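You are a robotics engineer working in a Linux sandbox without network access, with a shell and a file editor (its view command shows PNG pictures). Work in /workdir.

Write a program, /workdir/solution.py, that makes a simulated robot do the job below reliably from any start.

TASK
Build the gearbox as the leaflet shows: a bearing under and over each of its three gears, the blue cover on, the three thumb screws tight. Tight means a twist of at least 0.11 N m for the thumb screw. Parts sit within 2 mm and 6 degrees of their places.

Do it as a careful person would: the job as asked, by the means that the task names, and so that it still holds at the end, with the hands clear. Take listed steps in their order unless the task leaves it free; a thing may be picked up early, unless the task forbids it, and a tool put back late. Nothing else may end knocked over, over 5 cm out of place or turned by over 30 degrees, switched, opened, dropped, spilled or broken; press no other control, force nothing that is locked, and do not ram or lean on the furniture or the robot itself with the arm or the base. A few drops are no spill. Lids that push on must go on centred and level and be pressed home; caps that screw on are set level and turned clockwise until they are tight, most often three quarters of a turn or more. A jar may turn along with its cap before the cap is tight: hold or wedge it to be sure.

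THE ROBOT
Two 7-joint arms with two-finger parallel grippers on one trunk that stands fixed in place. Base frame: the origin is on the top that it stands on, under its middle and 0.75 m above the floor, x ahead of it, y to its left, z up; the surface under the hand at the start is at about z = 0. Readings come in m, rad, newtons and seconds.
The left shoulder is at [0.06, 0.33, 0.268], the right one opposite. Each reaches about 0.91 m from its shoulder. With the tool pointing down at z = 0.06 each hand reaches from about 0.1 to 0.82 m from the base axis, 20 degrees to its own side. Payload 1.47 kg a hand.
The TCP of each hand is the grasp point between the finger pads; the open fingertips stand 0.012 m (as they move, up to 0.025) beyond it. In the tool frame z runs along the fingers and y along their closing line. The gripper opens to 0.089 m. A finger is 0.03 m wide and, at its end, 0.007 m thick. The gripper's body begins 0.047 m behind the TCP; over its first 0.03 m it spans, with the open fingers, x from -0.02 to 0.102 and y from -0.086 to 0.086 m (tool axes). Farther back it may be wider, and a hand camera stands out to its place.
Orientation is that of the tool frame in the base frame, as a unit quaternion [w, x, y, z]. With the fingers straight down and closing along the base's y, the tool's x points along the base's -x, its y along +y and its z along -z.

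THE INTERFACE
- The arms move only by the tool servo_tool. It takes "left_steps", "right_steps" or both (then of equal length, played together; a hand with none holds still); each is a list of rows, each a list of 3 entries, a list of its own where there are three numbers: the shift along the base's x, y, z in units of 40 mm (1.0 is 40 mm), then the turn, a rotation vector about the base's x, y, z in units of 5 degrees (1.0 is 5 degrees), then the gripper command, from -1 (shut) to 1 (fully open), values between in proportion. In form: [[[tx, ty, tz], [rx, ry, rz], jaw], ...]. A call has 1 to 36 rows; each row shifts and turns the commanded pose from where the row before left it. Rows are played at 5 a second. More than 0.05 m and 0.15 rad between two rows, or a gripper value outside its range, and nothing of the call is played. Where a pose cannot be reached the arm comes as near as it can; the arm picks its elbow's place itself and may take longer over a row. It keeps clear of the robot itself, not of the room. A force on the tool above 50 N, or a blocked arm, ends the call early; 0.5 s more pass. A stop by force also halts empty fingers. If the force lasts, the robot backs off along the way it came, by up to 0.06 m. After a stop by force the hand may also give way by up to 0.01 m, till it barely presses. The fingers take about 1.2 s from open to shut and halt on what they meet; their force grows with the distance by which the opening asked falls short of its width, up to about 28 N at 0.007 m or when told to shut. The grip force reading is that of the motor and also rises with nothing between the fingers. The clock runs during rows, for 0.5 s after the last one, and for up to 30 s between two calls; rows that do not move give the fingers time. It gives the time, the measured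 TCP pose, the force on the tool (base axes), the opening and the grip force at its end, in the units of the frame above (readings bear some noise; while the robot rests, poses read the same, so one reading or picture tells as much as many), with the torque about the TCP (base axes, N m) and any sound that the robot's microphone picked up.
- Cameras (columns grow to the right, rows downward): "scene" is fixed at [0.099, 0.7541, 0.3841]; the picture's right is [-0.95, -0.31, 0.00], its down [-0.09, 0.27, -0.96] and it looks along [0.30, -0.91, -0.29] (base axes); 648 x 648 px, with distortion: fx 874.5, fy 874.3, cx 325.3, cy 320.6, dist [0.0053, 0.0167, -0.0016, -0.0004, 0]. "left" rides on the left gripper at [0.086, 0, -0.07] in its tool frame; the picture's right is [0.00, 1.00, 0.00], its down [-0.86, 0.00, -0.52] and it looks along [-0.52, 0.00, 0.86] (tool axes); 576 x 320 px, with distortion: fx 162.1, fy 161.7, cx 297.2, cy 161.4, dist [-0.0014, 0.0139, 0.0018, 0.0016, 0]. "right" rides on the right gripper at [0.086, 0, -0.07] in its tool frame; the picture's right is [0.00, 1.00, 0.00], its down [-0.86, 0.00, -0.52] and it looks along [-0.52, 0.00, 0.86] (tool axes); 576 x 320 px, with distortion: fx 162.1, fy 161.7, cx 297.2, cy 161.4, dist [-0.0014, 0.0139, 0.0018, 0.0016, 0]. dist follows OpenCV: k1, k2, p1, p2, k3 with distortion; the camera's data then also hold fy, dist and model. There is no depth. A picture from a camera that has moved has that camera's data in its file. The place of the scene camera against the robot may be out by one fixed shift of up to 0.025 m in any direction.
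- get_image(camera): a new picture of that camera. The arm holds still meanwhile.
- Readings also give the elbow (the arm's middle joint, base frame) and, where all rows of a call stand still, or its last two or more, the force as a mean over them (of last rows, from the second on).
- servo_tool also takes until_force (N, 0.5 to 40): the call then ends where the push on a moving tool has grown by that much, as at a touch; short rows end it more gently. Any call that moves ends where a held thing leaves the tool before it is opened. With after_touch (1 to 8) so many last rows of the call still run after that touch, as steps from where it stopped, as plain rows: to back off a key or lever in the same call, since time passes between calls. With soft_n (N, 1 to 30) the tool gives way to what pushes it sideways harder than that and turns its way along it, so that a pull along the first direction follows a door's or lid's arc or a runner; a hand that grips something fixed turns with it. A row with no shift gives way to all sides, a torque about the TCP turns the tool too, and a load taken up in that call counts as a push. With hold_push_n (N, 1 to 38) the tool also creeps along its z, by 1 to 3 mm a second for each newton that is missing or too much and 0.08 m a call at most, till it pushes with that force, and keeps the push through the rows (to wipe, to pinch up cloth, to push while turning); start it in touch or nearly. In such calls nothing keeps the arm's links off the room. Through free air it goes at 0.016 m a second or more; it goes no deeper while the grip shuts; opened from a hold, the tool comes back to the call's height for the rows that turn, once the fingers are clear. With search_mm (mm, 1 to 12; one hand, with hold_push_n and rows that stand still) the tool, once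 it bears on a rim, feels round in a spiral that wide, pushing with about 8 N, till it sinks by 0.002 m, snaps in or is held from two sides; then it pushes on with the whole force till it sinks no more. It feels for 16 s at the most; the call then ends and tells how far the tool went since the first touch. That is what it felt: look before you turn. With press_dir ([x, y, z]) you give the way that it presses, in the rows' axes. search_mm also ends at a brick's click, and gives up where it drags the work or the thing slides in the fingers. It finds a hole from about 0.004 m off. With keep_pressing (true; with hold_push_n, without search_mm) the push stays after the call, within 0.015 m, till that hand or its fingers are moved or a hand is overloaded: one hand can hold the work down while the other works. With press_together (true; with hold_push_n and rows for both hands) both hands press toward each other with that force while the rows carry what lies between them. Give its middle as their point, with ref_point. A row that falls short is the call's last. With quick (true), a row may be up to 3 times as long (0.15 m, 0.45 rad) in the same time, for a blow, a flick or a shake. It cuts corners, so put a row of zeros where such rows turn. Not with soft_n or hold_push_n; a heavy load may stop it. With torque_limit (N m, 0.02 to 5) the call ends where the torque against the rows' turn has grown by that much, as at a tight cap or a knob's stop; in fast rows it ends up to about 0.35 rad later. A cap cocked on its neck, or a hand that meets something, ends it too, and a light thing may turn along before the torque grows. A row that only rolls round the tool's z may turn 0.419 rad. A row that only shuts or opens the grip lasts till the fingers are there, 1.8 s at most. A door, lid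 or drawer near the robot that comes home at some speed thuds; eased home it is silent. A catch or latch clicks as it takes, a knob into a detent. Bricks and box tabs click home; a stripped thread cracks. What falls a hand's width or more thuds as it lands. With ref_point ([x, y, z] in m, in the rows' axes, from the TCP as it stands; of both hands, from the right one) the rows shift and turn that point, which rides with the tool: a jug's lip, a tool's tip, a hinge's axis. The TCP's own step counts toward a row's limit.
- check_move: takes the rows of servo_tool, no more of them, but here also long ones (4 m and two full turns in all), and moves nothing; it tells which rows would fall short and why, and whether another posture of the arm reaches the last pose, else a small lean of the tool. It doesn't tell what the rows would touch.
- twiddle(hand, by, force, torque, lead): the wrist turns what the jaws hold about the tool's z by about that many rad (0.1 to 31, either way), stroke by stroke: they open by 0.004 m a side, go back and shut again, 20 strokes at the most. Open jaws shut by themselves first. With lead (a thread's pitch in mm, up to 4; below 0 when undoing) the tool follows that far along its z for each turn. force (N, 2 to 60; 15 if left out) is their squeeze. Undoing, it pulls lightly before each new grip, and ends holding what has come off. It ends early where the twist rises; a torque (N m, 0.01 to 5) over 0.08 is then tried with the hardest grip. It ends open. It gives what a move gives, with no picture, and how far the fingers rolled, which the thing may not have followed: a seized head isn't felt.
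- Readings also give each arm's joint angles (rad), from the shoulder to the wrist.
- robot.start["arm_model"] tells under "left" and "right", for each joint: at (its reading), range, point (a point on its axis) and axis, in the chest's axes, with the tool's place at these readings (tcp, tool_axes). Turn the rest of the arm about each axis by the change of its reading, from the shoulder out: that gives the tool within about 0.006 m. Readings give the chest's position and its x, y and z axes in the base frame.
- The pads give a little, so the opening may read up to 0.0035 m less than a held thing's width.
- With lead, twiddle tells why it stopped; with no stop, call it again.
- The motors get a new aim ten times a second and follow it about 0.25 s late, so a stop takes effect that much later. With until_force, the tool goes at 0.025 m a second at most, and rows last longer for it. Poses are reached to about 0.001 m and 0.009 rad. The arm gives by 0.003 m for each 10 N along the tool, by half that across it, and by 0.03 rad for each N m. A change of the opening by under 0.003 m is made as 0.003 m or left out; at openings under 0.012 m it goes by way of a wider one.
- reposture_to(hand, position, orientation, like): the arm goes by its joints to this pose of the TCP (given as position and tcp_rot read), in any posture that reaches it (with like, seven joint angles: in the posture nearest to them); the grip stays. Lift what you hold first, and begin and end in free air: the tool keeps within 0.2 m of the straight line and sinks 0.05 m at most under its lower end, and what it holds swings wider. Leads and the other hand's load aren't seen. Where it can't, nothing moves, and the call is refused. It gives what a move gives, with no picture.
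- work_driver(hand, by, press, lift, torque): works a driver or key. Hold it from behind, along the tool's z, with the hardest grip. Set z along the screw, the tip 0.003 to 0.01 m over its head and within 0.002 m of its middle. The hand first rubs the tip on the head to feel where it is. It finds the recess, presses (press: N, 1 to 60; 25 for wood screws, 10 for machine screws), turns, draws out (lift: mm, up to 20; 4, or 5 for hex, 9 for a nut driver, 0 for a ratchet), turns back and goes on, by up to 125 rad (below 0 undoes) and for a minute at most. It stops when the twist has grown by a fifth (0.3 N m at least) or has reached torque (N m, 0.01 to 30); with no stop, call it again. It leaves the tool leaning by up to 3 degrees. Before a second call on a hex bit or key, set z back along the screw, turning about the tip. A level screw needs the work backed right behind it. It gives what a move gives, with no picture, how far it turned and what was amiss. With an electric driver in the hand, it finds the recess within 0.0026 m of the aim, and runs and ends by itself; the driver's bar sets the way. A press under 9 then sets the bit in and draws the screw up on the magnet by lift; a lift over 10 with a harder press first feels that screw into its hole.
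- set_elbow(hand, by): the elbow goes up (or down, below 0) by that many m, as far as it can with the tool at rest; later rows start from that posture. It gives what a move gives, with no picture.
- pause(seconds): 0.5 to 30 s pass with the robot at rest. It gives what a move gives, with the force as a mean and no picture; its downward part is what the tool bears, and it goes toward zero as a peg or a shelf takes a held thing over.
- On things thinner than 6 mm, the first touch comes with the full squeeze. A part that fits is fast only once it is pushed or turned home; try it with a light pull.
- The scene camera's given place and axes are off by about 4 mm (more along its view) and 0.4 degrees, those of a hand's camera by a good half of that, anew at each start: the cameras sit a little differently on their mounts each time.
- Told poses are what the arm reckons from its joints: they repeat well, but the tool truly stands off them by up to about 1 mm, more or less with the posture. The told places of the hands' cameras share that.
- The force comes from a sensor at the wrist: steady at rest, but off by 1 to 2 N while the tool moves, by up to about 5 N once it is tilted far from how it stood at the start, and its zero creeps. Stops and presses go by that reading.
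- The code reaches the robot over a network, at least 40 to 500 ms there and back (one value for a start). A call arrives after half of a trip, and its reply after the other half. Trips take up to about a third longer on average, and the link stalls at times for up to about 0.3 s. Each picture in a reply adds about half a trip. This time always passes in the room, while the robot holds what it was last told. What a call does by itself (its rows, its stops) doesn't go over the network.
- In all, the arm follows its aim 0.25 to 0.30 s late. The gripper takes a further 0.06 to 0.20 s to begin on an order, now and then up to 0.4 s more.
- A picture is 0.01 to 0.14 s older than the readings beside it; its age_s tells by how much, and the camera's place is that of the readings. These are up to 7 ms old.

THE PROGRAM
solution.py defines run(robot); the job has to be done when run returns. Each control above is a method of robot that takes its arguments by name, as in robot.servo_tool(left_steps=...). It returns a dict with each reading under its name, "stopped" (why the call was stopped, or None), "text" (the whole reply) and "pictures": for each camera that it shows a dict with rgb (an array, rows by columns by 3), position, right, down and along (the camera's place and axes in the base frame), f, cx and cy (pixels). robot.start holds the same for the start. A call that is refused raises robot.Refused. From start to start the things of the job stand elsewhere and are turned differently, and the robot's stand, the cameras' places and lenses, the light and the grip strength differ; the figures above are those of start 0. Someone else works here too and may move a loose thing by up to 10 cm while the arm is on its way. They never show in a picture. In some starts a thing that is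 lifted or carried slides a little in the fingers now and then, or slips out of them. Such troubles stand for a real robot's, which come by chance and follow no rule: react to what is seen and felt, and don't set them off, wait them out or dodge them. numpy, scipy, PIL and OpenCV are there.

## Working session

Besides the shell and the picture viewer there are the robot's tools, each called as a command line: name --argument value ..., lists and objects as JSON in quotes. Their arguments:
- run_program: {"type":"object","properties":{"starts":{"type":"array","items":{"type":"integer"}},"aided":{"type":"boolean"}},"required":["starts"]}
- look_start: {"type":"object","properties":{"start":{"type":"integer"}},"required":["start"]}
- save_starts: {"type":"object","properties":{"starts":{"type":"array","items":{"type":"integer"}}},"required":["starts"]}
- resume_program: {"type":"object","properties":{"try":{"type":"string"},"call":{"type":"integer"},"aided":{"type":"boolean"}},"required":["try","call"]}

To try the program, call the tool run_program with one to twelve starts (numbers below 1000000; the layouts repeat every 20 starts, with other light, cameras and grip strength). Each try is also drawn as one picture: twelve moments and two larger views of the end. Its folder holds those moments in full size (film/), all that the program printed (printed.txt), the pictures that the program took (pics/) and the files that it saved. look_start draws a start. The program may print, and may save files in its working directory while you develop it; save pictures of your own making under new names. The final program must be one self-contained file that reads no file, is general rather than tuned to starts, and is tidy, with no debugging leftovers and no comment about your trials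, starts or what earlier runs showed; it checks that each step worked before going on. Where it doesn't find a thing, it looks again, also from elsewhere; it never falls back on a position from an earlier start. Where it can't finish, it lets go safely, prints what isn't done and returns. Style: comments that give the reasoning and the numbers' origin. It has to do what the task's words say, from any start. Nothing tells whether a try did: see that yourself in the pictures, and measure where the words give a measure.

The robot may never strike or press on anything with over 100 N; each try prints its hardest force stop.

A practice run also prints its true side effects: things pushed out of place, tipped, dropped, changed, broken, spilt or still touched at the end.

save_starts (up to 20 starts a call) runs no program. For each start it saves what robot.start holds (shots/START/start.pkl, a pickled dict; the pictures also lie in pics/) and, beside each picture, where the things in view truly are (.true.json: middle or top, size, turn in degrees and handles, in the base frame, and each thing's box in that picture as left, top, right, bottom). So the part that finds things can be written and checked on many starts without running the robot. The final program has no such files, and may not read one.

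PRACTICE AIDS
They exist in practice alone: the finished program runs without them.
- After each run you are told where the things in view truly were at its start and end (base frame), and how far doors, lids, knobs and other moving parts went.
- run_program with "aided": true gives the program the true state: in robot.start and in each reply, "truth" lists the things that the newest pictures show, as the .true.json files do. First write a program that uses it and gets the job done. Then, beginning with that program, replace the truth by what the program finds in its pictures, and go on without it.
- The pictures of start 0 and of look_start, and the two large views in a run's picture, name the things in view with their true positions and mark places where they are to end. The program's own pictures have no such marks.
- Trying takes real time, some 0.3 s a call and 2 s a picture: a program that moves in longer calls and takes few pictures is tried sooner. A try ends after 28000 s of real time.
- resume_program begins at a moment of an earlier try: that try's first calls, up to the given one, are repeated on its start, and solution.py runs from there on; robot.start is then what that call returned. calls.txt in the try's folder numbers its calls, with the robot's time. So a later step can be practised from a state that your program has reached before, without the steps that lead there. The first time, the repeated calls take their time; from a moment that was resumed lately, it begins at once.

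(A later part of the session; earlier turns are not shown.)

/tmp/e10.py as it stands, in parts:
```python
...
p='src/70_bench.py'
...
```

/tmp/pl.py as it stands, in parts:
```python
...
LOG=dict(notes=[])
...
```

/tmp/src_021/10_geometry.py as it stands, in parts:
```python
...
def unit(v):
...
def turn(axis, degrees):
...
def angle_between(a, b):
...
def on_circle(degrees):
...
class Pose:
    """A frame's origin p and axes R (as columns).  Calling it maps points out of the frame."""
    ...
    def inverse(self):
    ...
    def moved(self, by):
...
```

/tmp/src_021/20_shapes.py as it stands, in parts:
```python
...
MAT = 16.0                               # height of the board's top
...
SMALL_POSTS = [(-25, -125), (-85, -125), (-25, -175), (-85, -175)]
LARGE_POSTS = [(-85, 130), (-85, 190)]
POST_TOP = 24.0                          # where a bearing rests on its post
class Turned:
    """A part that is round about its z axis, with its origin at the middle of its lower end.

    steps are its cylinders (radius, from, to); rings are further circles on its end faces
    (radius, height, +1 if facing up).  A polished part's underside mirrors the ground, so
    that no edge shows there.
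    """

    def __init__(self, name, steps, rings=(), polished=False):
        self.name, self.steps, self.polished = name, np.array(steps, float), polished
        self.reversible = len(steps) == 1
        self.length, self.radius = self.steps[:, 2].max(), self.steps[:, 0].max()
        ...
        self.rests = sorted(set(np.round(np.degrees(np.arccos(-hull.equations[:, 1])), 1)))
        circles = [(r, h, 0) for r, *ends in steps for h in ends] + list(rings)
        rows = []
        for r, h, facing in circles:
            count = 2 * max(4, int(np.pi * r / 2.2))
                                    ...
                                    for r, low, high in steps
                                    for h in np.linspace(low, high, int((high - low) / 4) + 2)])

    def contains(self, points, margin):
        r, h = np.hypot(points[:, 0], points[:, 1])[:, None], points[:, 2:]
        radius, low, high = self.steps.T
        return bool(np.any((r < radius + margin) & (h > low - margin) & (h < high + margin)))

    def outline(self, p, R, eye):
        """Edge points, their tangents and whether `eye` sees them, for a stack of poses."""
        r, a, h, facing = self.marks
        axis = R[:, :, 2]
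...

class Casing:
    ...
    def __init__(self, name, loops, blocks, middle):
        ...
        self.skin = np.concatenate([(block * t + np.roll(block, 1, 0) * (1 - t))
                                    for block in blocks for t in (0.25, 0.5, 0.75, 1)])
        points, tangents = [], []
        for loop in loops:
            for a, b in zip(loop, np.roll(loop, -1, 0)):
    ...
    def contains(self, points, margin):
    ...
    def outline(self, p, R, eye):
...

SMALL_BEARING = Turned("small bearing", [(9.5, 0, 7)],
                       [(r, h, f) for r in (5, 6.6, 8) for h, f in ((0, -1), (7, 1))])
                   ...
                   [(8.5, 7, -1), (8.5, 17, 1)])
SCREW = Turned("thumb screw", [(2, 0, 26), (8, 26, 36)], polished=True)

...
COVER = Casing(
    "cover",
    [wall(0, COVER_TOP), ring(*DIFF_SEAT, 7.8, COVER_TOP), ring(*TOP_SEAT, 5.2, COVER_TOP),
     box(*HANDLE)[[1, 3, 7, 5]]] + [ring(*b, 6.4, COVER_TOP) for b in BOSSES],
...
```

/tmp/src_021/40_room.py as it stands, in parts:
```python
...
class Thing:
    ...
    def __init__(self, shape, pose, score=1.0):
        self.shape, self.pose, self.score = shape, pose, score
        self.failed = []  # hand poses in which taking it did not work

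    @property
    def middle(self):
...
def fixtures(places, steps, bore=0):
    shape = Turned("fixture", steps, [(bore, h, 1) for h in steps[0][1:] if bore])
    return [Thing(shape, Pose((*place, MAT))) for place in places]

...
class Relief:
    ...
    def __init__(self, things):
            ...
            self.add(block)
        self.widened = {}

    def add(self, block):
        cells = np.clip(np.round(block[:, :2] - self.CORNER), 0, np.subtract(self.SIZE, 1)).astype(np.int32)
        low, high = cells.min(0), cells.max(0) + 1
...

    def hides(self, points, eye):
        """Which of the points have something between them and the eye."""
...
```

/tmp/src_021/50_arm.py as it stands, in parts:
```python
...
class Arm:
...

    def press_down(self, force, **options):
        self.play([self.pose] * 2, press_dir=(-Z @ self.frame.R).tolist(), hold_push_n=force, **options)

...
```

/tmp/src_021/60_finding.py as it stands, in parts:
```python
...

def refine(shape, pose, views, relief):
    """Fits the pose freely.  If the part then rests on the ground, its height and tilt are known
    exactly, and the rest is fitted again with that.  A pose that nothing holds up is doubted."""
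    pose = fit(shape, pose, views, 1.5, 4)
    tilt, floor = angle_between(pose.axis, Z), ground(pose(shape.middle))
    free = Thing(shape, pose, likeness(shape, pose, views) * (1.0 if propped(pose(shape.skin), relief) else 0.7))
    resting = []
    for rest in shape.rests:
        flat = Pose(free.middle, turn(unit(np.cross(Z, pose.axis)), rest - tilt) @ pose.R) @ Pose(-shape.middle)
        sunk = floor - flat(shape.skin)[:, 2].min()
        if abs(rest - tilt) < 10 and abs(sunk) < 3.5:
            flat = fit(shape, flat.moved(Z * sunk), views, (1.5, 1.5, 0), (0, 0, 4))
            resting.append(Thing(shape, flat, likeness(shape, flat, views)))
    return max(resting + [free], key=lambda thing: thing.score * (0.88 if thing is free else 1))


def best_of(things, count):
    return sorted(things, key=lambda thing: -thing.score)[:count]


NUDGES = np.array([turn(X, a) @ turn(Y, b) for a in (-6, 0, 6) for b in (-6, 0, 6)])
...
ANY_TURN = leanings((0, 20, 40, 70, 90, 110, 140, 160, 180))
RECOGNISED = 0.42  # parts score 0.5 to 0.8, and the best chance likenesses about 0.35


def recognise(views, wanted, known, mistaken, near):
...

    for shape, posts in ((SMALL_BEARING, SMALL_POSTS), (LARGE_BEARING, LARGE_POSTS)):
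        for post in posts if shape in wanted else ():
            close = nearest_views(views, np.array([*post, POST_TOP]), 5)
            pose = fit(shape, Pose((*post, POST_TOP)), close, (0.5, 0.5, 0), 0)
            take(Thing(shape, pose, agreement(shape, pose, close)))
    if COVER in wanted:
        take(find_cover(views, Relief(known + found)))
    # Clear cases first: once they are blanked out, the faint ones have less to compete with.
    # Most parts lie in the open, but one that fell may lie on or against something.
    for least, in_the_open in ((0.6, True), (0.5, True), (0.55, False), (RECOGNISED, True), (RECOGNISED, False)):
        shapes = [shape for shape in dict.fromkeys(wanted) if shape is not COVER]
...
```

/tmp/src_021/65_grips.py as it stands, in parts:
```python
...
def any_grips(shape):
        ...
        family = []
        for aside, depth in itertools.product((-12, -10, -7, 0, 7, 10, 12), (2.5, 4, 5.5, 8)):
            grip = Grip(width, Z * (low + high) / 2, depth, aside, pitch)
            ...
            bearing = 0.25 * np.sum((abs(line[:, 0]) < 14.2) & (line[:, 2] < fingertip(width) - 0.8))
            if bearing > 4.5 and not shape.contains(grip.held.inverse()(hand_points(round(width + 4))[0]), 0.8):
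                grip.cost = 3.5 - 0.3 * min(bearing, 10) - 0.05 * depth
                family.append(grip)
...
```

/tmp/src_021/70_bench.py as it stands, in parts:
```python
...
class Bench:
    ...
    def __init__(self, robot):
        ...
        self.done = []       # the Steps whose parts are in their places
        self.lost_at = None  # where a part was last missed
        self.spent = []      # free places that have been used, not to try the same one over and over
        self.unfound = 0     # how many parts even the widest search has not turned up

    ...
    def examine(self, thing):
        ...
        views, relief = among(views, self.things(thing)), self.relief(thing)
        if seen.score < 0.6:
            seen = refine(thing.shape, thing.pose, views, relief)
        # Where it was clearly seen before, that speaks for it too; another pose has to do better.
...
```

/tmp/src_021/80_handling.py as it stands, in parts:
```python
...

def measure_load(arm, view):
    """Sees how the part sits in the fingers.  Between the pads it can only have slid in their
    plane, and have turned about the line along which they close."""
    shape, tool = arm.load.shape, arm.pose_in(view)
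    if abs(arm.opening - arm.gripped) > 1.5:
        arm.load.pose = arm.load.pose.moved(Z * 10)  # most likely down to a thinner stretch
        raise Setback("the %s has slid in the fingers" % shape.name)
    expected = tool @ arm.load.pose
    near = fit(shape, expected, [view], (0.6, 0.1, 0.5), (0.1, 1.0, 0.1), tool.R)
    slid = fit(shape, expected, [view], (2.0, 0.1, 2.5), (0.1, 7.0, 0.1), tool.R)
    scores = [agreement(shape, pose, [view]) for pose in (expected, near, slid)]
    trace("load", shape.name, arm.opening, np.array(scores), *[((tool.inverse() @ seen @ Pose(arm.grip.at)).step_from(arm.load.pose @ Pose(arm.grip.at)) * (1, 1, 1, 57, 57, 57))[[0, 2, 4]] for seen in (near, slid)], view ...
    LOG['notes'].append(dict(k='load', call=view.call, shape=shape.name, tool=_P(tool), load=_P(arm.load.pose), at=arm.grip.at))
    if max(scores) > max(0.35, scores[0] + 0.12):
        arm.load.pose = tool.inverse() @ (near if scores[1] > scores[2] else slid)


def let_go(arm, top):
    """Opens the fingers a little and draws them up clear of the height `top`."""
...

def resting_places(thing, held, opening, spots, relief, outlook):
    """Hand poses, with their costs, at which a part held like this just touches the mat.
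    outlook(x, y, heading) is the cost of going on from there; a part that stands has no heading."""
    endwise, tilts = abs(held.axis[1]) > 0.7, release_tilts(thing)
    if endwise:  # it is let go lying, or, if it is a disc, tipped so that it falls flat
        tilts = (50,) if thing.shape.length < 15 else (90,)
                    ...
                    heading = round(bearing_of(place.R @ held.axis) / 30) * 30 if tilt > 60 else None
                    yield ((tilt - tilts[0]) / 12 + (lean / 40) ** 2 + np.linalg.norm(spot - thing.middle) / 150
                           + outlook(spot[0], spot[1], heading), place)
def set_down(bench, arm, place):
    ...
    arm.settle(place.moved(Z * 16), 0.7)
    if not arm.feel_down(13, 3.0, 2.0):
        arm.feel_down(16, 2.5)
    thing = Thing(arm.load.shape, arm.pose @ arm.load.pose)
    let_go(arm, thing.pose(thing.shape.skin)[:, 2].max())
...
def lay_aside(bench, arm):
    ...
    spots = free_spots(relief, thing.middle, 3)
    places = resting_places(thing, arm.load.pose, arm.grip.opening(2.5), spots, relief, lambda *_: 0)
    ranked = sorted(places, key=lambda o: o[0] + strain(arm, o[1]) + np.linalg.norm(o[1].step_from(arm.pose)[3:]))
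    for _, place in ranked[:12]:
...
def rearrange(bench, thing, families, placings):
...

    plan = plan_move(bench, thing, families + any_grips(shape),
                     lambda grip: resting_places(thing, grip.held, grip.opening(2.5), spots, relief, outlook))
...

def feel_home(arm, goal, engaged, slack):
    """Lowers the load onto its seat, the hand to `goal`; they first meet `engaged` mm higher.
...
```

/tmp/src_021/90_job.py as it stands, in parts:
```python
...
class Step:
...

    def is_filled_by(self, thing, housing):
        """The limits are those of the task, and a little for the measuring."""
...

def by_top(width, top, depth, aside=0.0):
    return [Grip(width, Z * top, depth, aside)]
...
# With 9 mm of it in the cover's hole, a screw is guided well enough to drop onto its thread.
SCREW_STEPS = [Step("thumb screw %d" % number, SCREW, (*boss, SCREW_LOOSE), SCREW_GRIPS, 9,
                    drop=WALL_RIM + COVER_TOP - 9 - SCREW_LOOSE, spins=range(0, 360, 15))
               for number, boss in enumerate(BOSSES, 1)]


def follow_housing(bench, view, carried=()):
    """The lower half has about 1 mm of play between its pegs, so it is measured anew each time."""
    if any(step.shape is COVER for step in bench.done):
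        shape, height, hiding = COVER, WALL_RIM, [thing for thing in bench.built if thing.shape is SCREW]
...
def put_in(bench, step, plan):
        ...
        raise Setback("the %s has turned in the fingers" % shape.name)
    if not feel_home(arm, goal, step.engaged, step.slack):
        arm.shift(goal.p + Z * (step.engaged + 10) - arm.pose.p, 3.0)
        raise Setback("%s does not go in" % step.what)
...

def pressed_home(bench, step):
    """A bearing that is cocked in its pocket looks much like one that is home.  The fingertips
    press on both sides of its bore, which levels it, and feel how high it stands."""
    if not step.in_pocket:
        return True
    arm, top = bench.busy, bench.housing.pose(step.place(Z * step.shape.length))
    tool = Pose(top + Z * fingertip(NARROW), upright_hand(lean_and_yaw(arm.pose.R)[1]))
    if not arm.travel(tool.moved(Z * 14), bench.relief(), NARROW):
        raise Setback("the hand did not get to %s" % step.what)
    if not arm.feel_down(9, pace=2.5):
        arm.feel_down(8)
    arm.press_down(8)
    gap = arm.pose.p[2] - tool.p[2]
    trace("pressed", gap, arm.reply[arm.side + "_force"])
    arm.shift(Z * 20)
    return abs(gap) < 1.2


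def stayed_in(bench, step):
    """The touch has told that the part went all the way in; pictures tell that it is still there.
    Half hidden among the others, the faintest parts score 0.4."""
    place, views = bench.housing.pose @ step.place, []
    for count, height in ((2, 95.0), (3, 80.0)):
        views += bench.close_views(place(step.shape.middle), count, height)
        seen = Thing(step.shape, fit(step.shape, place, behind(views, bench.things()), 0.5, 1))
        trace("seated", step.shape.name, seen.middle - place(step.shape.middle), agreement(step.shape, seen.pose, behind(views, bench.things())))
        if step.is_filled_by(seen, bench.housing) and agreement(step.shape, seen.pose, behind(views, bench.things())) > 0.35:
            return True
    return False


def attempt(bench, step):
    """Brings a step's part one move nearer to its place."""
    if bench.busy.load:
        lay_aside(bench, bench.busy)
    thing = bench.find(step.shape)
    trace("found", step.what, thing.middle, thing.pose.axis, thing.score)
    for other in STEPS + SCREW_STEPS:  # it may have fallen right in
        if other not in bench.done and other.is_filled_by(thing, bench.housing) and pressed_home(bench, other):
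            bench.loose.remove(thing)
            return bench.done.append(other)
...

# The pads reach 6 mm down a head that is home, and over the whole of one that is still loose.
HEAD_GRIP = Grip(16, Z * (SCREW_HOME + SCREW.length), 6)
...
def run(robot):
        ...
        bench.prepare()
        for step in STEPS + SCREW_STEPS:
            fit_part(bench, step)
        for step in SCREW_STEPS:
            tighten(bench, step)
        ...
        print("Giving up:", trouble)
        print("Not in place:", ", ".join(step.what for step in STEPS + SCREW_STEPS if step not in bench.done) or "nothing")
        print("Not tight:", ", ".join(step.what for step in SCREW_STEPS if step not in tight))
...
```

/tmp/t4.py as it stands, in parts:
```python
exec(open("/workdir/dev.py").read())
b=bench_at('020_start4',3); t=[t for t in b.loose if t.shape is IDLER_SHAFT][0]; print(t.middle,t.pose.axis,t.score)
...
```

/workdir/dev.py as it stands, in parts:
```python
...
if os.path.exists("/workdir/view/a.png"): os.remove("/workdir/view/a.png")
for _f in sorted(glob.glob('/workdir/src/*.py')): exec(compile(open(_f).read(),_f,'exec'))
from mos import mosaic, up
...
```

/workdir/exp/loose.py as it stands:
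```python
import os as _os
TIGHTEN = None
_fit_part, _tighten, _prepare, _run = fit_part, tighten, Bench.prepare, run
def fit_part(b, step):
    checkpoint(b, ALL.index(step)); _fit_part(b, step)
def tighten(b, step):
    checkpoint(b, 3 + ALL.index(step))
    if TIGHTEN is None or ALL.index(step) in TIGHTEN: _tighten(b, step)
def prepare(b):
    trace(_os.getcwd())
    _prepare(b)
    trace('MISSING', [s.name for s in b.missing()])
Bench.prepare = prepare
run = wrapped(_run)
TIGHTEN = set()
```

```bash
cd /workdir && cat ed.py && cat > /tmp/e1.py <<'E'
import sys; sys.path.insert(0,'/workdir')
from ed import *
S='/workdir/src/'
# ---- shapes: bores and body points
sub(S+'20_shapes.py','''    steps are its cylinders (radius, from, to); rings are further circles on its end faces
    (radius, height, +1 if facing up).  A polished part's underside mirrors the ground, so
    that no edge shows there.
    """

    def __init__(self, name, steps, rings=(), polished=False):
        self.name, self.steps, self.polished = name, np.array(steps, float), polished
''','''    steps are its cylinders (radius, from, to), and bore is the radius of a hole through them;
    rings are further circles on its end faces (radius, height, +1 if facing up).  A polished
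    part's underside mirrors the ground, so that no edge shows there.
    """

    def __init__(self, name, steps, bore=0, rings=(), polished=False):
        self.name, self.steps, self.bore, self.polished = name, np.array(steps, float), bore, polished
''')
sub(S+'20_shapes.py','''        circles = [(r, h, 0) for r, *ends in steps for h in ends] + list(rings)
''','''        circles = [(r, h, 0) for r, *ends in steps for h in ends] + list(rings)
        circles += [(bore, self.steps[0, 1], -1), (bore, self.length, 1)] if bore else []
''')
sub(S+'20_shapes.py','''                                    for h in np.linspace(low, high, int((high - low) / 4) + 2)])
''','''                                    for h in np.linspace(low, high, int((high - low) / 4) + 2)])
        # Points just under its outer and its inner surface.
        out = unit(self.skin * (1, 1, 0))
        self.flesh = np.r_[self.skin - 1.2 * out, (self.skin * Z + (bore + 1.2) * out)[:len(out) * bool(bore)]]
''')
sub(S+'20_shapes.py','''                                    for block in blocks for t in (0.25, 0.5, 0.75, 1)])
''','''                                    for block in blocks for t in (0.25, 0.5, 0.75, 1)])
        self.flesh = self.skin
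''')
sub(S+'20_shapes.py',between(S+'20_shapes.py','SMALL_BEARING = Turned','SCREW = Turned'),'''def on_faces(radii, low, high):
    return [(radius, height, facing) for radius in radii for height, facing in ((low, -1), (high, 1))]


SMALL_BEARING = Turned("small bearing", [(9.5, 0, 7)], 5, on_faces((6.6, 8), 0, 7))
LARGE_BEARING = Turned("large bearing", [(12, 0, 7)], 7.5, on_faces((9.1, 10.4), 0, 7))
IDLER_SHAFT = Turned("idler shaft", [(4.7, 0, 23.7)], polished=True)
IDLER_GEAR = Turned("idler gear", [(14.4, 0, 10)], 4.9, on_faces((12.6,), 0, 10))
DIFF_GEAR = Turned("differential gear", [(7.2, 0, 7), (25.5, 7, 17), (7.2, 17, 32.7)])
TOP_SHAFT = Turned("top shaft", [(4.7, 0, 7), (10.5, 7, 17), (4.7, 17, 29), (3.2, 29, 43.6)],
                   rings=on_faces((8.5,), 7, 17))
''')
sub(S+'40_room.py','''    shape = Turned("fixture", steps, [(bore, h, 1) for h in steps[0][1:] if bore])
''','''    shape = Turned("fixture", steps, bore, [(bore, steps[0][1], 1)] if bore else [])
''')
E
python3 /tmp/e1.py; sed -n 1,40p /tmp/t3.py; echo ----; cat /tmp/t4.py | head -50
```

```text
def sub(p,*pairs):
    s=open(p).read()
    for a,b in zip(pairs[::2],pairs[1::2]):
        assert s.count(a)==1,(p,a[:60],s.count(a)); s=s.replace(a,b)
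    open(p,'w').write(s)
def between(p,a,b):
    s=open(p).read(); i=s.index(a); return s[i:s.index(b,i)] if b else s[i:]
exec(open("/workdir/dev.py").read())
b=bench_at('018_start4',3); b.loose=[t for t in b.loose if t.shape is not IDLER_SHAFT]
V=logged('018_start4',calls=range(217,228))
ims=[]
for name,f in (('behind',behind),('among',among)):
    t0=time.time();C=f(V,b.things());print(time.time()-t0)
    t=locate(IDLER_SHAFT,np.array([0,-15,30.]),ANY_TURN,C,C[0].relief,14)
    print(name,t.middle,t.pose.axis,t.score,sum(len(v.probe(t.shape,t.pose,[0])[0]) for v in C))
    for v in C[:4]:
        w=copy.copy(v); w.rgb=(v.rgb*(0.4+0.6*v.novel[...,None])).astype(np.uint8); ims.append(overlay(w,[(t.shape,t.pose)],np.array([0,-15,30.]),half=30))
    print(np.array(spots(C,np.array([0,-26,0]),28)).round().tolist())
show(ims,4)
t0=time.time(); print([(t.middle,t.pose.axis,t.score) for t in recognise(V,[IDLER_SHAFT],b.things(),np.array([0,-26,0]))],time.time()-t0)
----
exec(open("/workdir/dev.py").read())
b=bench_at('020_start4',3); t=[t for t in b.loose if t.shape is IDLER_SHAFT][0]; print(t.middle,t.pose.axis,t.score)
V=logged('020_start4',calls=(302,305,308,327))
C=among(V[:3],b.things(t))
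s=refine(t.shape,t.pose,C); print(s.middle,s.pose.axis,s.score,agreement(s.shape,s.pose,C))
true=Pose((72,-22,16)); f=fit(IDLER_SHAFT,true,C,(1,1,0),0); print(f.p,agreement(s.shape,f,C),likeness(s.shape,f,C),[agreement(s.shape,f,[c]) for c in C])
l=locate(t.shape,t.middle,ANY_TURN,C,C[0].relief,14); print(l.middle,l.pose.axis,l.score)
ims=[overlay(v,[],t.middle,half=25,s=5) for v in V]+[overlay(v,[(t.shape,f)],t.middle,half=25,s=5) for v in V]+[overlay(v,[(t.shape,l.pose)],t.middle,half=25,s=5) for v in V]
show(ims,4)
```

```bash
cd /workdir && grep -n "contains\|\.flesh\|mistaken\|on_post" src/*.py | cut -c1-150; cat > /tmp/e2.py <<'E'
import sys; sys.path.insert(0,'/workdir')
from ed import *
S='/workdir/src/'
sub(S+'40_room.py','''    shape = Turned("fixture", steps, bore, [(bore, steps[0][1], 1)] if bore else [])
    return [Thing(shape, Pose((*place, MAT))) for place in places]
''','''    return [Thing(Turned("fixture", steps, bore), Pose((*place, MAT))) for place in places]
''')
sub(S+'20_shapes.py',between(S+'20_shapes.py','''    def contains(self, points, margin):
        r, h''','''    def outline(self, p, R, eye):
        """Edge'''),'''    def contains(self, points, margin):
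        """Which of the points lie in its material, if that is grown by `margin`."""
        r, h = np.hypot(points[:, 0], points[:, 1])[:, None], points[:, 2:]
        radius, low, high = self.steps.T
        hollow = r < self.bore - margin * bool(self.bore)
        return np.any((r < radius + margin) & (h > low - margin) & (h < high + margin) & ~hollow, 1)

''', '''    def contains(self, points, margin):
        return bool(np.any(np.all((points > self.skin.min(0) - margin) & (points < self.skin.max(0) + margin), 1)))

''','')
sub(S+'65_grips.py','''            if bearing > 4.5 and not shape.contains(grip.held.inverse()(hand_points(round(width + 4))[0]), 0.8):
''','''            fingers = grip.held.inverse()(hand_points(round(width + 4))[0])
            if bearing > (3.4 if pitch % 180 == 0 else 4.5) and not shape.contains(fingers, 0.8).any():
''','(2.5, 4, 5.5, 8)','(1, 2.5, 4, 5.5, 8)')
sub(S+'40_room.py','''        self.widened = {}

''','''        self.widened = {}
        self.turned = [thing for thing in FIXTURES + things if isinstance(thing.shape, Turned)]

''','''    def hides(self, points, eye):''','''    def clash(self, thing):
        """The share of a thing that would lie inside one of the round things here."""
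        flesh = thing.pose(thing.shape.flesh)
        return max([0] + [other.shape.contains(other.pose.inverse()(flesh), -0.5).mean() for other in self.turned
                          if np.linalg.norm(other.middle - thing.middle) < 30])

    def hides(self, points, eye):''')
sub(S+'60_finding.py',between(S+'60_finding.py','def refine(','def best_of('),'''def refine(shape, pose, views, relief):
    """Fits the pose freely.  If the part may then rest on something level, its height and tilt are
    known exactly, and the rest is fitted again with that.  A pose that nothing holds up is doubted,
    and one that runs through something solid even more."""
    pose = fit(shape, pose, views, 1.5, 4)
    free = Thing(shape, pose, likeness(shape, pose, views) * (1.0 if propped(pose(shape.skin), relief) else 0.7))
    tilt, guesses = angle_between(pose.axis, Z), [free]
    for rest in (rest for rest in shape.rests if abs(rest - tilt) < 25):
        flat = Pose(free.middle, turn(unit(np.cross(Z, pose.axis)), rest - tilt) @ pose.R) @ Pose(-shape.middle)
        skin = flat(shape.skin)
        for sunk in {round(ground(free.middle) - skin[:, 2].min(), 2), round(-relief.headroom(skin, 0), 2)}:
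            if abs(sunk) < 6:
                resting = fit(shape, flat.moved(Z * sunk), views, (1.5, 1.5, 0), (0, 0, 4))
                guesses.append(Thing(shape, resting, likeness(shape, resting, views)))
    for guess in guesses:
        guess.score *= 0.5 if relief.clash(guess) > 0.12 else 1
    return max(guesses, key=lambda thing: thing.score * (0.88 if thing is free else 1))


''')
sub(S+'60_finding.py',between(S+'60_finding.py','''    for shape, posts in ((SMALL_BEARING''','''    if COVER in wanted:'''),'''    for shape, posts in ((SMALL_BEARING, SMALL_POSTS), (LARGE_BEARING, LARGE_POSTS)):
        guesses = []
        for post in posts if shape in wanted else ():
            close = nearest_views(views, np.array([*post, POST_TOP]), 5)
            pose = fit(shape, Pose((*post, POST_TOP)), close, (0.5, 0.5, 0), 0)
            guesses.append(Thing(shape, pose, agreement(shape, pose, close)))
        trace("posts", np.array([g.score for g in guesses]))
        for guess in best_of(guesses, None):
            take(guess.score > CLEAR_BEARING and guess)
''')
sub(S+'60_finding.py','''RECOGNISED = 0.42  # parts score 0.5 to 0.8, and the best chance likenesses about 0.35
''','''RECOGNISED = 0.42     # parts score 0.5 to 0.8, and the best chance likenesses about 0.35
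CLEAR_BEARING = 0.58  # a bare post or gear looks somewhat like a bearing on it, which scores over 0.65
''')
E
python3 /tmp/e2.py
cat > /tmp/t5.py <<'E'
exec(open("/workdir/dev.py").read())
def test(run,k,shape,calls,near,drop=None):
    b=bench_at(run,k)
    c=[t for t in b.loose if t.shape is shape]; b.loose.remove(min(c,key=lambda t:np.linalg.norm(t.middle[:2]-drop)) if drop else c[0])
    V=logged(run,calls=range(calls[0],calls[1]+1)); t0=time.time()
    print(run,calls,[(t.middle,t.pose.axis,round(t.score,2)) for t in recognise(V,[shape],b.things(),[],np.array(near))],'%.0fs'%(time.time()-t0))
    return b,V
test('021_start11',7,SMALL_BEARING,(522,541),(0,-10,96),(-25,-175))
test('021_start11',7,SMALL_BEARING,(696,711),(87,3,61),(-25,-175))
test('021_start11',7,SMALL_BEARING,(737,752),(0,-10,96),(-25,-175))
test('021_start14',7,SMALL_BEARING,(509,528),(0,-10,96),(-25,-175))
b,V=test('021_start13',9,LARGE_BEARING,(648,663),(-48,137,96))
for calls in ((666,672),(689,695),(710,716),(795,801)):
    V=among(logged('021_start13',calls=range(calls[0],calls[1]+1)),b.things())
    t=locate(LARGE_BEARING,np.array([-85,130,22.]),ANY_TURN,V,b.relief(),14); print(t.middle,t.pose.axis,t.score,b.relief().clash(t))
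E
python3 /tmp/t5.py
```

```text
src/20_shapes.py:49:        self.flesh = np.r_[self.skin - 1.2 * out, (self.skin * Z + (bore + 1.2) * out)[:len(out) * bool(bore)]]
src/20_shapes.py:51:    def contains(self, points, margin):
src/20_shapes.py:93:        self.flesh = self.skin
src/20_shapes.py:102:    def contains(self, points, margin):
src/60_finding.py:173:def recognise(views, wanted, known, mistaken, near):
src/60_finding.py:180:                np.linalg.norm(thing.middle - other.middle) > 9 for other in known + mistaken + found):
src/65_grips.py:42:            if bearing > 4.5 and not shape.contains(grip.held.inverse()(hand_points(round(width + 4))[0]), 0.8):
src/70_bench.py:178:        mistaken = []
src/70_bench.py:181:            found = recognise(views, wanted, self.things(), mistaken, near)
src/70_bench.py:182:            trace("stock", near, len(wanted), [v.call for v in views][::max(len(views) - 1, 1)], *[x for t in found if not on_post
src/70_bench.py:185:            mistaken += wrong
src/70_bench.py:217:        if on_post(thing):
src/70_bench.py:243:                        key=lambda thing: np.linalg.norm(thing.middle) + 500 * on_post(thing))
src/70_bench.py:253:def on_post(thing):
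src/80_handling.py:88:    if not on_post(thing):
posts [0.12 0.08 0.06 0.66]
posts []
021_start11 (522, 541) [] 22s
posts [0.07 0.02 0.07 0.65]
posts []
021_start11 (696, 711) [(array([75.43, -3.5 , 19.5 ]), array([0., 0., 1.]), 0.84)] 3s
posts [0.12 0.08 0.06 0.67]
posts []
021_start11 (737, 752) [(array([61.1 , -3.53, 19.5 ]), array([ 0., -0., -1.]), 0.84)] 3s
posts [0.11 0.07 0.07 0.67]
posts []
021_start14 (509, 528) [(array([  2.06, -53.82,  31.94]), array([0.06, 0.3 , 0.95]), 0.75)] 10s
posts []
posts [0.55 0.81]
021_start13 (648, 663) [(array([-85.15, 190.17,  27.5 ]), array([0., 0., 1.]), 0.81)] 0s
[-86.05 130.04  20.58] [-0.3   0.05 -0.95] 0.21578321507212903 0.2916666666666667
[-86.44 131.31  19.5 ] [-0. -0. -1.] 0.22708526170795976 0.2777777777777778
[-85.8  130.84  20.68] [ 0.28 -0.16  0.95] 0.23342210070390276 0.3055555555555556
[-86.1  130.77  20.11] [-0.27  0.07 -0.96] 0.2497495488678478 0.2569444444444444
```

```bash
cd /workdir && cat > /tmp/t6.py <<'E'
exec(open("/workdir/dev.py").read())
import re
def post_scores(V):
    out=[]
    for shape,posts in ((SMALL_BEARING, SMALL_POSTS), (LARGE_BEARING, LARGE_POSTS)):
        for post in posts:
            close=nearest_views(V,np.array([*post,POST_TOP]),5); pose=fit(shape,Pose((*post,POST_TOP)),close,(0.5,0.5,0),0)
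            pts=pose(on_circle(np.arange(0,360,20))*(shape.bore+shape.radius)/2+Z*7); around=np.array([*post,MAT])+on_circle(np.arange(0,360,20))*24
            br=[np.median(sample(np.log(v.rgb.astype(np.float32).mean(2)+10),v.project(pts)))-np.median(sample(np.log(v.rgb.astype(np.float32).mean(2)+10),v.project(around))) for v in close]
            out.append('%.2f/%+.2f'%(agreement(shape,pose,close),np.median(br) if br else 0))
    return ' '.join(out)
for run in sorted(os.path.basename(r) for r in glob.glob('runs/02[01]_*')):
    for l in open(f'runs/{run}/trace.txt'):
        m=re.search(r'stock None \d+ \[(\d+), (\d+)\]',l)
        if m: print(run,m[1],post_scores(logged(run,calls=range(int(m[1]),int(m[2])+1))))
E
python3 /tmp/t6.py
```

```text
020_start1 31 0.77/+0.35 0.75/+0.23 0.77/+0.17 0.76/+0.15 0.77/+0.36 0.76/+0.31
020_start1 31 0.77/+0.35 0.75/+0.23 0.77/+0.17 0.76/+0.15 0.77/+0.36 0.76/+0.31
020_start1 192 0.78/+0.30 0.75/+0.29 0.77/+0.16 0.76/+0.15 0.75/+0.40 0.75/+0.33
020_start16 32 0.78/+0.28 0.77/+0.10 0.77/+0.17 0.75/+0.23 0.82/+0.26 0.80/+0.31
020_start2 31 0.70/+0.18 0.71/+0.10 0.72/+0.13 0.72/+0.09 0.77/+0.32 0.76/+0.23
020_start4 31 0.69/+0.25 0.72/+0.08 0.71/+0.07 0.72/+0.08 0.77/+0.36 0.78/+0.24
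020_start4 392 0.19/-0.03 0.23/+0.02 0.72/+0.08 0.72/+0.08 0.32/-0.01 0.76/+0.34
020_start4 515 0.19/-0.04 0.24/+0.02 0.73/+0.05 0.73/+0.04 0.34/-0.01 0.76/+0.33
020_start5 36 0.77/+0.30 0.78/+0.14 0.76/+0.08 0.77/+0.10 0.77/+0.35 0.74/+0.22
020_start7 37 0.74/+0.32 0.74/+0.12 0.74/+0.16 0.72/+0.20 0.78/+0.27 0.78/+0.33
021_start10 33 0.75/+0.07 0.73/+0.06 0.75/+0.05 0.74/+0.06 0.83/+0.18 0.80/+0.20
021_start11 32 0.75/+0.22 0.78/+0.02 0.74/+0.13 0.76/+0.09 0.81/+0.22 0.81/+0.17
021_start11 1322 0.23/-0.02 0.23/+0.02 0.25/-0.01 0.22/+0.04 0.32/+0.02 0.40/+0.01
021_start11 1415 0.26/-0.02 0.21/+0.02 0.18/+0.07 0.29/+0.00 0.32/+0.02 0.25/+0.02
021_start11 1502 0.46/-0.05 0.35/+0.03 0.40/-0.03 0.19/+0.03 0.43/-0.01 0.32/+0.02
021_start12 30 0.75/+0.25 0.76/+0.18 0.75/+0.16 0.73/+0.09 0.78/+0.30 0.76/+0.27
021_start13 32 0.74/+0.30 0.77/-0.01 0.74/+0.09 0.74/+0.05 0.78/+0.27 0.81/+0.20
021_start14 32 0.76/+0.22 0.79/+0.03 0.73/+0.14 0.75/+0.09 0.80/+0.20 0.82/+0.19
021_start3 34 0.73/+0.15 0.73/+0.08 0.74/+0.12 0.74/+0.08 0.80/+0.29 0.77/+0.30
021_start3 34 0.73/+0.15 0.73/+0.08 0.74/+0.12 0.74/+0.08 0.80/+0.29 0.77/+0.30
021_start3 196 0.72/+0.10 0.72/+0.09 0.73/+0.06 0.71/+0.09 0.76/+0.30 0.77/+0.30
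021_start3 499 0.21/-0.04 0.17/+0.01 0.73/+0.09 0.71/+0.06 0.33/-0.00 0.76/+0.32
021_start3 594 0.20/+0.00 0.19/+0.00 0.73/+0.10 0.76/+0.15 0.41/-0.01 0.78/+0.18
021_start3 805 0.21/-0.04 0.18/+0.01 0.74/+0.12 0.71/+0.09 0.33/+0.00 0.77/+0.32
```

```bash
cd /workdir && cat > /tmp/e3.py <<'E'
import sys; sys.path.insert(0,'/workdir')
from ed import *
S='/workdir/src/'
sub(S+'60_finding.py','''        trace("posts", np.array([g.score for g in guesses]))
''','','CLEAR_BEARING = 0.58  # a bare post or gear looks somewhat like a bearing on it, which scores over 0.65','CLEAR_BEARING = 0.6   # a bare post or gear scores up to 0.55 as a bearing, one with a bearing on it over 0.65')
sub(S+'70_bench.py','''        if seen.score < 0.6:
            seen = refine''','''        if seen.score < CLEAR_BEARING:
            seen = refine''',
'''        self.lost_at = None  # where a part was last missed
''','''        self.lost_at = None  # where a part was last missed
        self.upset = False   # whether there has been a mishap since the built parts were last checked
''')
sub(S+'40_room.py','''        self.failed = []  # hand poses in which taking it did not work
''','''        self.failed = []   # hand poses in which taking it did not work
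        self.dragged = []  # bearings toward which it has been dragged
''')
sub(S+'80_handling.py',between(S+'80_handling.py','def measure_load','def let_go'),'''def measure_load(arm, view):
    """Sees whether the part has slid down in the fingers.  Too little of a screw shows to tell."""
    shape, tool = arm.load.shape, arm.pose_in(view)
    if abs(arm.opening - arm.gripped) > 1.5:
        arm.load.pose = arm.load.pose.moved(Z * 10)  # most likely down to a thinner stretch
        raise Setback("the %s has slid in the fingers" % shape.name)
    expected = tool @ arm.load.pose
    slid = fit(shape, expected, [view], (0.4, 0.1, 2.5), (0.1, 2.0, 0.1), tool.R)
    trace("load", shape.name, arm.opening, np.array([agreement(shape, pose, [view]) for pose in (expected, slid)]), ((tool.inverse() @ slid @ Pose(arm.grip.at)).step_from(arm.load.pose @ Pose(arm.grip.at)) * (1, 1, 1, 57, 57, 57))[[0, 2, 4]], view.registered)
    LOG['notes'].append(dict(k='load', call=view.call, shape=shape.name, tool=_P(tool), load=_P(arm.load.pose), at=arm.grip.at))
    if shape is not SCREW and agreement(shape, slid, [view]) > max(0.35, agreement(shape, expected, [view]) + 0.09):
        arm.load.pose = tool.inverse() @ slid


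''',
'def resting_places(thing, held, opening, spots, relief, outlook):','def resting_places(thing, tilts, held, opening, spots, relief, outlook):',
'''    """Hand poses, with their costs, at which a part held like this just touches the mat.
''','''    """Hand poses, with their costs, at which a part held like this just touches the mat at one of the tilts.
''',
'''    endwise, tilts = abs(held.axis[1]) > 0.7, release_tilts(thing)
''','''    endwise = abs(held.axis[1]) > 0.7
''','yield ((tilt - tilts[0]) / 12','yield (abs(tilt - tilts[0]) / 12',
'''    if not arm.feel_down(13, 3.0, 2.0):
        arm.feel_down(16, 2.5)
''','''    if not arm.feel_down(13, 3.0, 2.0):  # the fingers themselves keep off the mat
        arm.feel_down(min(16, arm.pose(hand_points(round(arm.opening))[0])[:, 2].min() - MAT - 0.7), 2.5)
''',
'''    places = resting_places(thing, arm.load.pose, arm.grip.opening(2.5), spots, relief, lambda *_: 0)
''','''    tilts = (*release_tilts(thing), angle_between(thing.pose.axis, Z))
    places = resting_places(thing, tilts, arm.load.pose, arm.grip.opening(2.5), spots, relief, lambda *_: 0)
''',
between(S+'80_handling.py','''    plan = plan_move(bench, thing, families + any_grips(shape),''','def feel_home'),'''    for tilts in (release_tilts(thing), [angle_between(thing.pose.axis, Z)]):  # if need be, just as it lies
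        plan = plan_move(bench, thing, families + any_grips(shape), lambda grip: resting_places(
            thing, tilts, grip.held, grip.opening(2.5), spots, relief, outlook))
        if plan:
            take(bench, thing, plan)
            bench.spent.append(min(spots, key=lambda spot: np.linalg.norm(spot - plan.place.p)))
            set_down(bench, plan.arm, plan.place)
            return True
    return False


def make_room(bench, thing):
    """Clears away a part that lies close by one that the hands cannot get at; gives whether it could."""
    return any(not bench.examine(other) or rearrange(bench, other, [], None)
               for other in sorted(bench.loose, key=lambda other: np.linalg.norm(other.middle - thing.middle))
               if other is not thing and np.linalg.norm(other.middle - thing.middle) < (100 if other.shape is COVER else 50))


def drag_clear(bench, thing):
    """Draws a part that cannot be gripped toward open ground, under the shut fingertips."""
    relief, skin, options = bench.relief(thing), thing.pose(thing.shape.skin), []
    top = skin[skin[:, 2] > skin[:, 2].max() - 1].mean(0) + Z * fingertip(0)
    for heading in range(0, 360, 30):
        way = on_circle(heading) * 25
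        # How deep it would run into something on the way, and how crowded it is at the end.
        cost = sum(weight * np.clip(-relief.headroom(skin[:, None] + way * part, margin), 0, 10).mean()
                   for weight, part, margin in ((6, 0.3, 0), (3, 0.6, 0), (2, 1, 12)))
        cost += 6 * sum(abs(wrap(heading - earlier)) < 50 for earlier in thing.dragged)
        for yaw, aside in itertools.product(range(0, 360, 30), (0, -11, 11)):
            tool = Pose(top + on_circle(yaw) * aside, upright_hand(yaw))
            if all(hand_room(tool.moved(way * part), 0, relief) for part in (0, 0.5, 1)):
                options += [(cost + abs(aside) / 5 + strain(arm, tool), arm, tool, heading) for arm in bench.arms]
    for cost, arm, tool, heading in sorted(options, key=lambda o: o[0])[:6]:
        if cost < OUT_OF_REACH and bench.use(arm).reach(tool.moved(Z * 12), bench.relief(), 0):
            trace("drag", thing.shape.name, arm.side, cost, tool.p, lean_and_yaw(tool.R), heading)
            thing.dragged.append(heading)
            arm.look()
            arm.settle(tool.moved(Z * 6), 0.7)
            if arm.feel_down(9, 2.5):
                arm.press_down(3, along=on_circle(heading) * 25)
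            arm.shift(Z * 25)
            raise Setback("the %s had to be dragged" % thing.shape.name)
    raise Setback("the hands cannot get at the %s" % thing.shape.name)


''')
with open(S+'80_handling.py','a') as f: f.write('''

def probe_home(arm, goal, engaged, slack):
    """The same for a screw, which would swivel between the pads' corners if it were pressed.
    If it has swivelled or slid already, its tip is off to either side of the closing line."""
    across = unit(np.cross(goal.R[:, 1], Z))
    for off in (0, 1, -1, 2, -2, 3, -3):
        arm.settle(Pose((*arm.pose.p[:2], goal.p[2] + engaged + 3), goal.R), 1.0)
        arm.settle(goal.moved(across * off + Z * (engaged + 3)), 0.3)
        arm.feel_down(engaged + 4, 2.5)
        trace("  feel probe", off, arm.pose.p - goal.p, arm.reply[arm.side + "_force"], arm.opening)
        if arm.pose.p[2] - goal.p[2] < slack:
            return True
    return False
''')
sub(S+'50_arm.py','''    def press_down(self, force, **options):
        self.play([self.pose] * 2, press_dir''','''    def press_down(self, force, along=np.zeros(3), **options):
        way = [self.pose] + straight(self.pose, self.pose.moved(along), 3.0)
        self.play(way, press_dir''')
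J=S+'90_job.py'
sub(J,between(J,'    def is_filled_by','def by_top'),'''    def rests_on(self, other):
        in_line = np.allclose(self.place.p[:2], other.place.p[:2]) or COVER in (self.shape, other.shape)
        return in_line and ALL_STEPS.index(other) < ALL_STEPS.index(self)


''',
'''SCREW_GRIPS, 9,
                    drop''','''SCREW_GRIPS, 9, slack=4,
                    drop''',
'''               for number, boss in enumerate(BOSSES, 1)]
''','''               for number, boss in enumerate(BOSSES, 1)]
ALL_STEPS = STEPS + SCREW_STEPS
# Scores between those of a part in its seat and those of the empty seat.
SHOWS = {SMALL_BEARING: 0.56, LARGE_BEARING: 0.56, IDLER_SHAFT: 0.35, IDLER_GEAR: 0.35, DIFF_GEAR: 0.6,
         TOP_SHAFT: 0.45, COVER: 0.5, SCREW: 0.42}
''',
'''    if not feel_home(arm, goal, step.engaged, step.slack):
''','''    if not (probe_home if shape is SCREW else feel_home)(arm, goal, step.engaged, step.slack):
''',
between(J,'def pressed_home','# The pads reach 6 mm'),'''def pressed_home(bench, step):
    """A bearing that is cocked looks much like one that is home.  The fingertips press on both
    sides of its bore, which levels it, and feel how high it stands."""
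    arm, top = bench.busy, bench.housing.pose(step.place(Z * step.shape.length))
    opening = max(NARROW, 2 * step.shape.bore + 3)
    tool = min((Pose(top + Z * fingertip(opening), upright_hand(yaw)) for yaw in (90, -90)),
               key=lambda tool: strain(arm, tool) + abs(arm.polar(tool)[6] - arm.polar(arm.pose)[6]) / 30)
    if not arm.reach(tool.moved(Z * 22), bench.relief(), opening):
        raise Setback("the hand did not get to %s" % step.what)
    if not step.in_pocket:  # the fingers go down on both sides of a shaft
        arm.look()
        arm.settle(tool.moved(Z * 22), 0.5)
    if not arm.feel_down(17, pace=2.5):
        arm.feel_down(8)
    arm.press_down(8)
    gap = arm.pose.p[2] - tool.p[2]
    trace("pressed", gap, arm.reply[arm.side + "_force"])
    arm.shift(Z * 25)
    return abs(gap) < 1.2


def seen_in_place(bench, step):
    """Whether pictures show the part in its seat, within the task's limits and a little for the measuring."""
    place, views = bench.housing.pose @ step.place, []
    for count, height in ((2, 95.0), (3, 80.0)):
        views += behind(bench.close_views(place(step.shape.middle), count, height), bench.things())
        seen = fit(step.shape, place, views, 0.5, 1)
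        off = np.linalg.norm(seen(step.shape.middle) - place(step.shape.middle))
        trace("seated", step.shape.name, seen(step.shape.middle) - place(step.shape.middle), agreement(step.shape, seen, views))
        if off < 2.5 and angle_between(seen.axis, Z) < 8 and agreement(step.shape, seen, views) > SHOWS[step.shape]:
            return True
    return False


def check_open_seats(bench):
    """A part that has gone astray may have fallen right in."""
    for step in ALL_STEPS:
        middle = bench.housing.pose(step.place(step.shape.middle))
        there = [thing for thing in bench.loose if thing.shape is step.shape and np.linalg.norm(thing.middle - middle) < 8]
        ready = step not in bench.done and all(other in bench.done for other in ALL_STEPS if step.rests_on(other))
        if ready and (there or step.shape in bench.missing()):
            bench.loose = [thing for thing in bench.loose if thing not in there]
            if seen_in_place(bench, step) and (step.shape not in (SMALL_BEARING, LARGE_BEARING) or pressed_home(bench, step)):
                bench.done.append(step)
            else:
                bench.loose += there


def check_built_parts(bench):
    """Takes back the uppermost steps if their parts have been knocked out of place; gives whether all is well."""
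    count = len(bench.done)
    for step in reversed(ALL_STEPS):
        if step in bench.done and not any(other.rests_on(step) for other in bench.done) and not seen_in_place(bench, step):
            print("Out of place again:", step.what)
            bench.done.remove(step)
            bench.lost_at = bench.housing.pose(step.place.p)
    return len(bench.done) == count


def recover(bench, step):
    """Finds out how things stand after a mishap.  Stray parts come first, since they may hide built ones."""
    if bench.busy.load:
        lay_aside(bench, bench.busy)
    check_open_seats(bench)
    if step not in bench.done:
        bench.look_for(step.shape)
    bench.upset = not check_built_parts(bench)


def advance(bench, step):
    """Brings a step's part one move nearer to its place."""
    thing = bench.find(step.shape)
    trace("found", step.what, thing.middle, thing.pose.axis, thing.score)
    relief = bench.relief(thing)
    placings = functools.lru_cache(None)(lambda grip: list(seatings(bench, step, grip, relief)))
    plan = plan_move(bench, thing, step.families, placings)
    if not plan:
        return rearrange(bench, thing, step.families, placings) or make_room(bench, thing) or drag_clear(bench, thing)
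    take(bench, thing, plan)
    put_in(bench, step, plan)
    # The touch tells that a part went all the way in; pictures tell that it has stayed there.
    if step.in_pocket and not pressed_home(bench, step) or not seen_in_place(bench, step):
        raise Setback("%s has not stayed in its place" % step.what)
    bench.done.append(step)


def assemble(bench):
    """Always works on the leaflet's first step that is not done."""
    tries = dict.fromkeys(ALL_STEPS, 0)
    while len(bench.done) < len(ALL_STEPS):
        step = next(step for step in ALL_STEPS if step not in bench.done)
        tries[step] += 1
        if tries[step] > 25:
            raise Stuck("%s could not be put in" % step.what)
        try:
            (recover if bench.upset else advance)(bench, step)
        except Setback as setback:
            print("Trying again:", setback)
            trace("SETBACK", setback, bench.busy.pose.p)
            bench.upset, bench.lost_at = True, bench.busy.pose.p


''',
'''        for step in STEPS + SCREW_STEPS:
            fit_part(bench, step)
''','''        assemble(bench)
''','for step in STEPS + SCREW_STEPS if step not in bench.done','for step in ALL_STEPS if step not in bench.done')
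open('/workdir/exp/parts.py','w').write('''import os as _os
TIGHTEN = None
_advance, _tighten, _prepare, _run = advance, tighten, Bench.prepare, run
_seen_k = set()
def advance(b, step):
    if step not in _seen_k: checkpoint(b, ALL.index(step)); _seen_k.add(step)
    _advance(b, step)
def tighten(b, step):
    checkpoint(b, 3 + ALL.index(step))
    if TIGHTEN is None or ALL.index(step) in TIGHTEN: _tighten(b, step)
def prepare(b):
    trace(_os.getcwd())
    _prepare(b)
    trace('MISSING', [s.name for s in b.missing()])
Bench.prepare = prepare
run = wrapped(_run)
''')
open('/workdir/exp/loose.py','w').write(open('/workdir/exp/parts.py').read()+'TIGHTEN = set()\n')
E
python3 /tmp/e3.py && ./build.sh exp/parts.py && python3 -m pyflakes solution.py 2>/dev/null | head; cat /tmp/pl.py
```

```text
2185 solution.py
exec(open("/workdir/dev.py").read())
LOG=dict(notes=[])
Arm.stage=lambda *a:True
take=lambda *a:None; set_down=lambda b,arm,place:print('   set down',place.p)
for run,k in (('018_start5',13),('018_start6',11),('017_start7',6),('017_start0',0),('017_start0',10),('017_start8',12)):
    b=bench_at(run,k); step=ALL[k]
    for thing in [t for t in b.loose if t.shape is step.shape][:3 if k>10 else 1]:
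        print(run,k,thing.middle,thing.pose.axis,'base',thing.middle+b.arms[0].frame.inverse().p)
        t0=time.time(); relief=b.relief(thing)
        placings = functools.lru_cache(None)(lambda grip: list(seatings(b, step, grip, relief)))
        plan=plan_move(b,thing,step.families,placings)
        print('  ',round(time.time()-t0,1))
        rearrange(b,thing,step.families,placings)
        print('  ',round(time.time()-t0,1),[ (round(c,1),a.side,len(t)) for c,a,t in (b.viewpoints(a,thing.middle,3,80,70,70,relief) for a in b.arms)])
```

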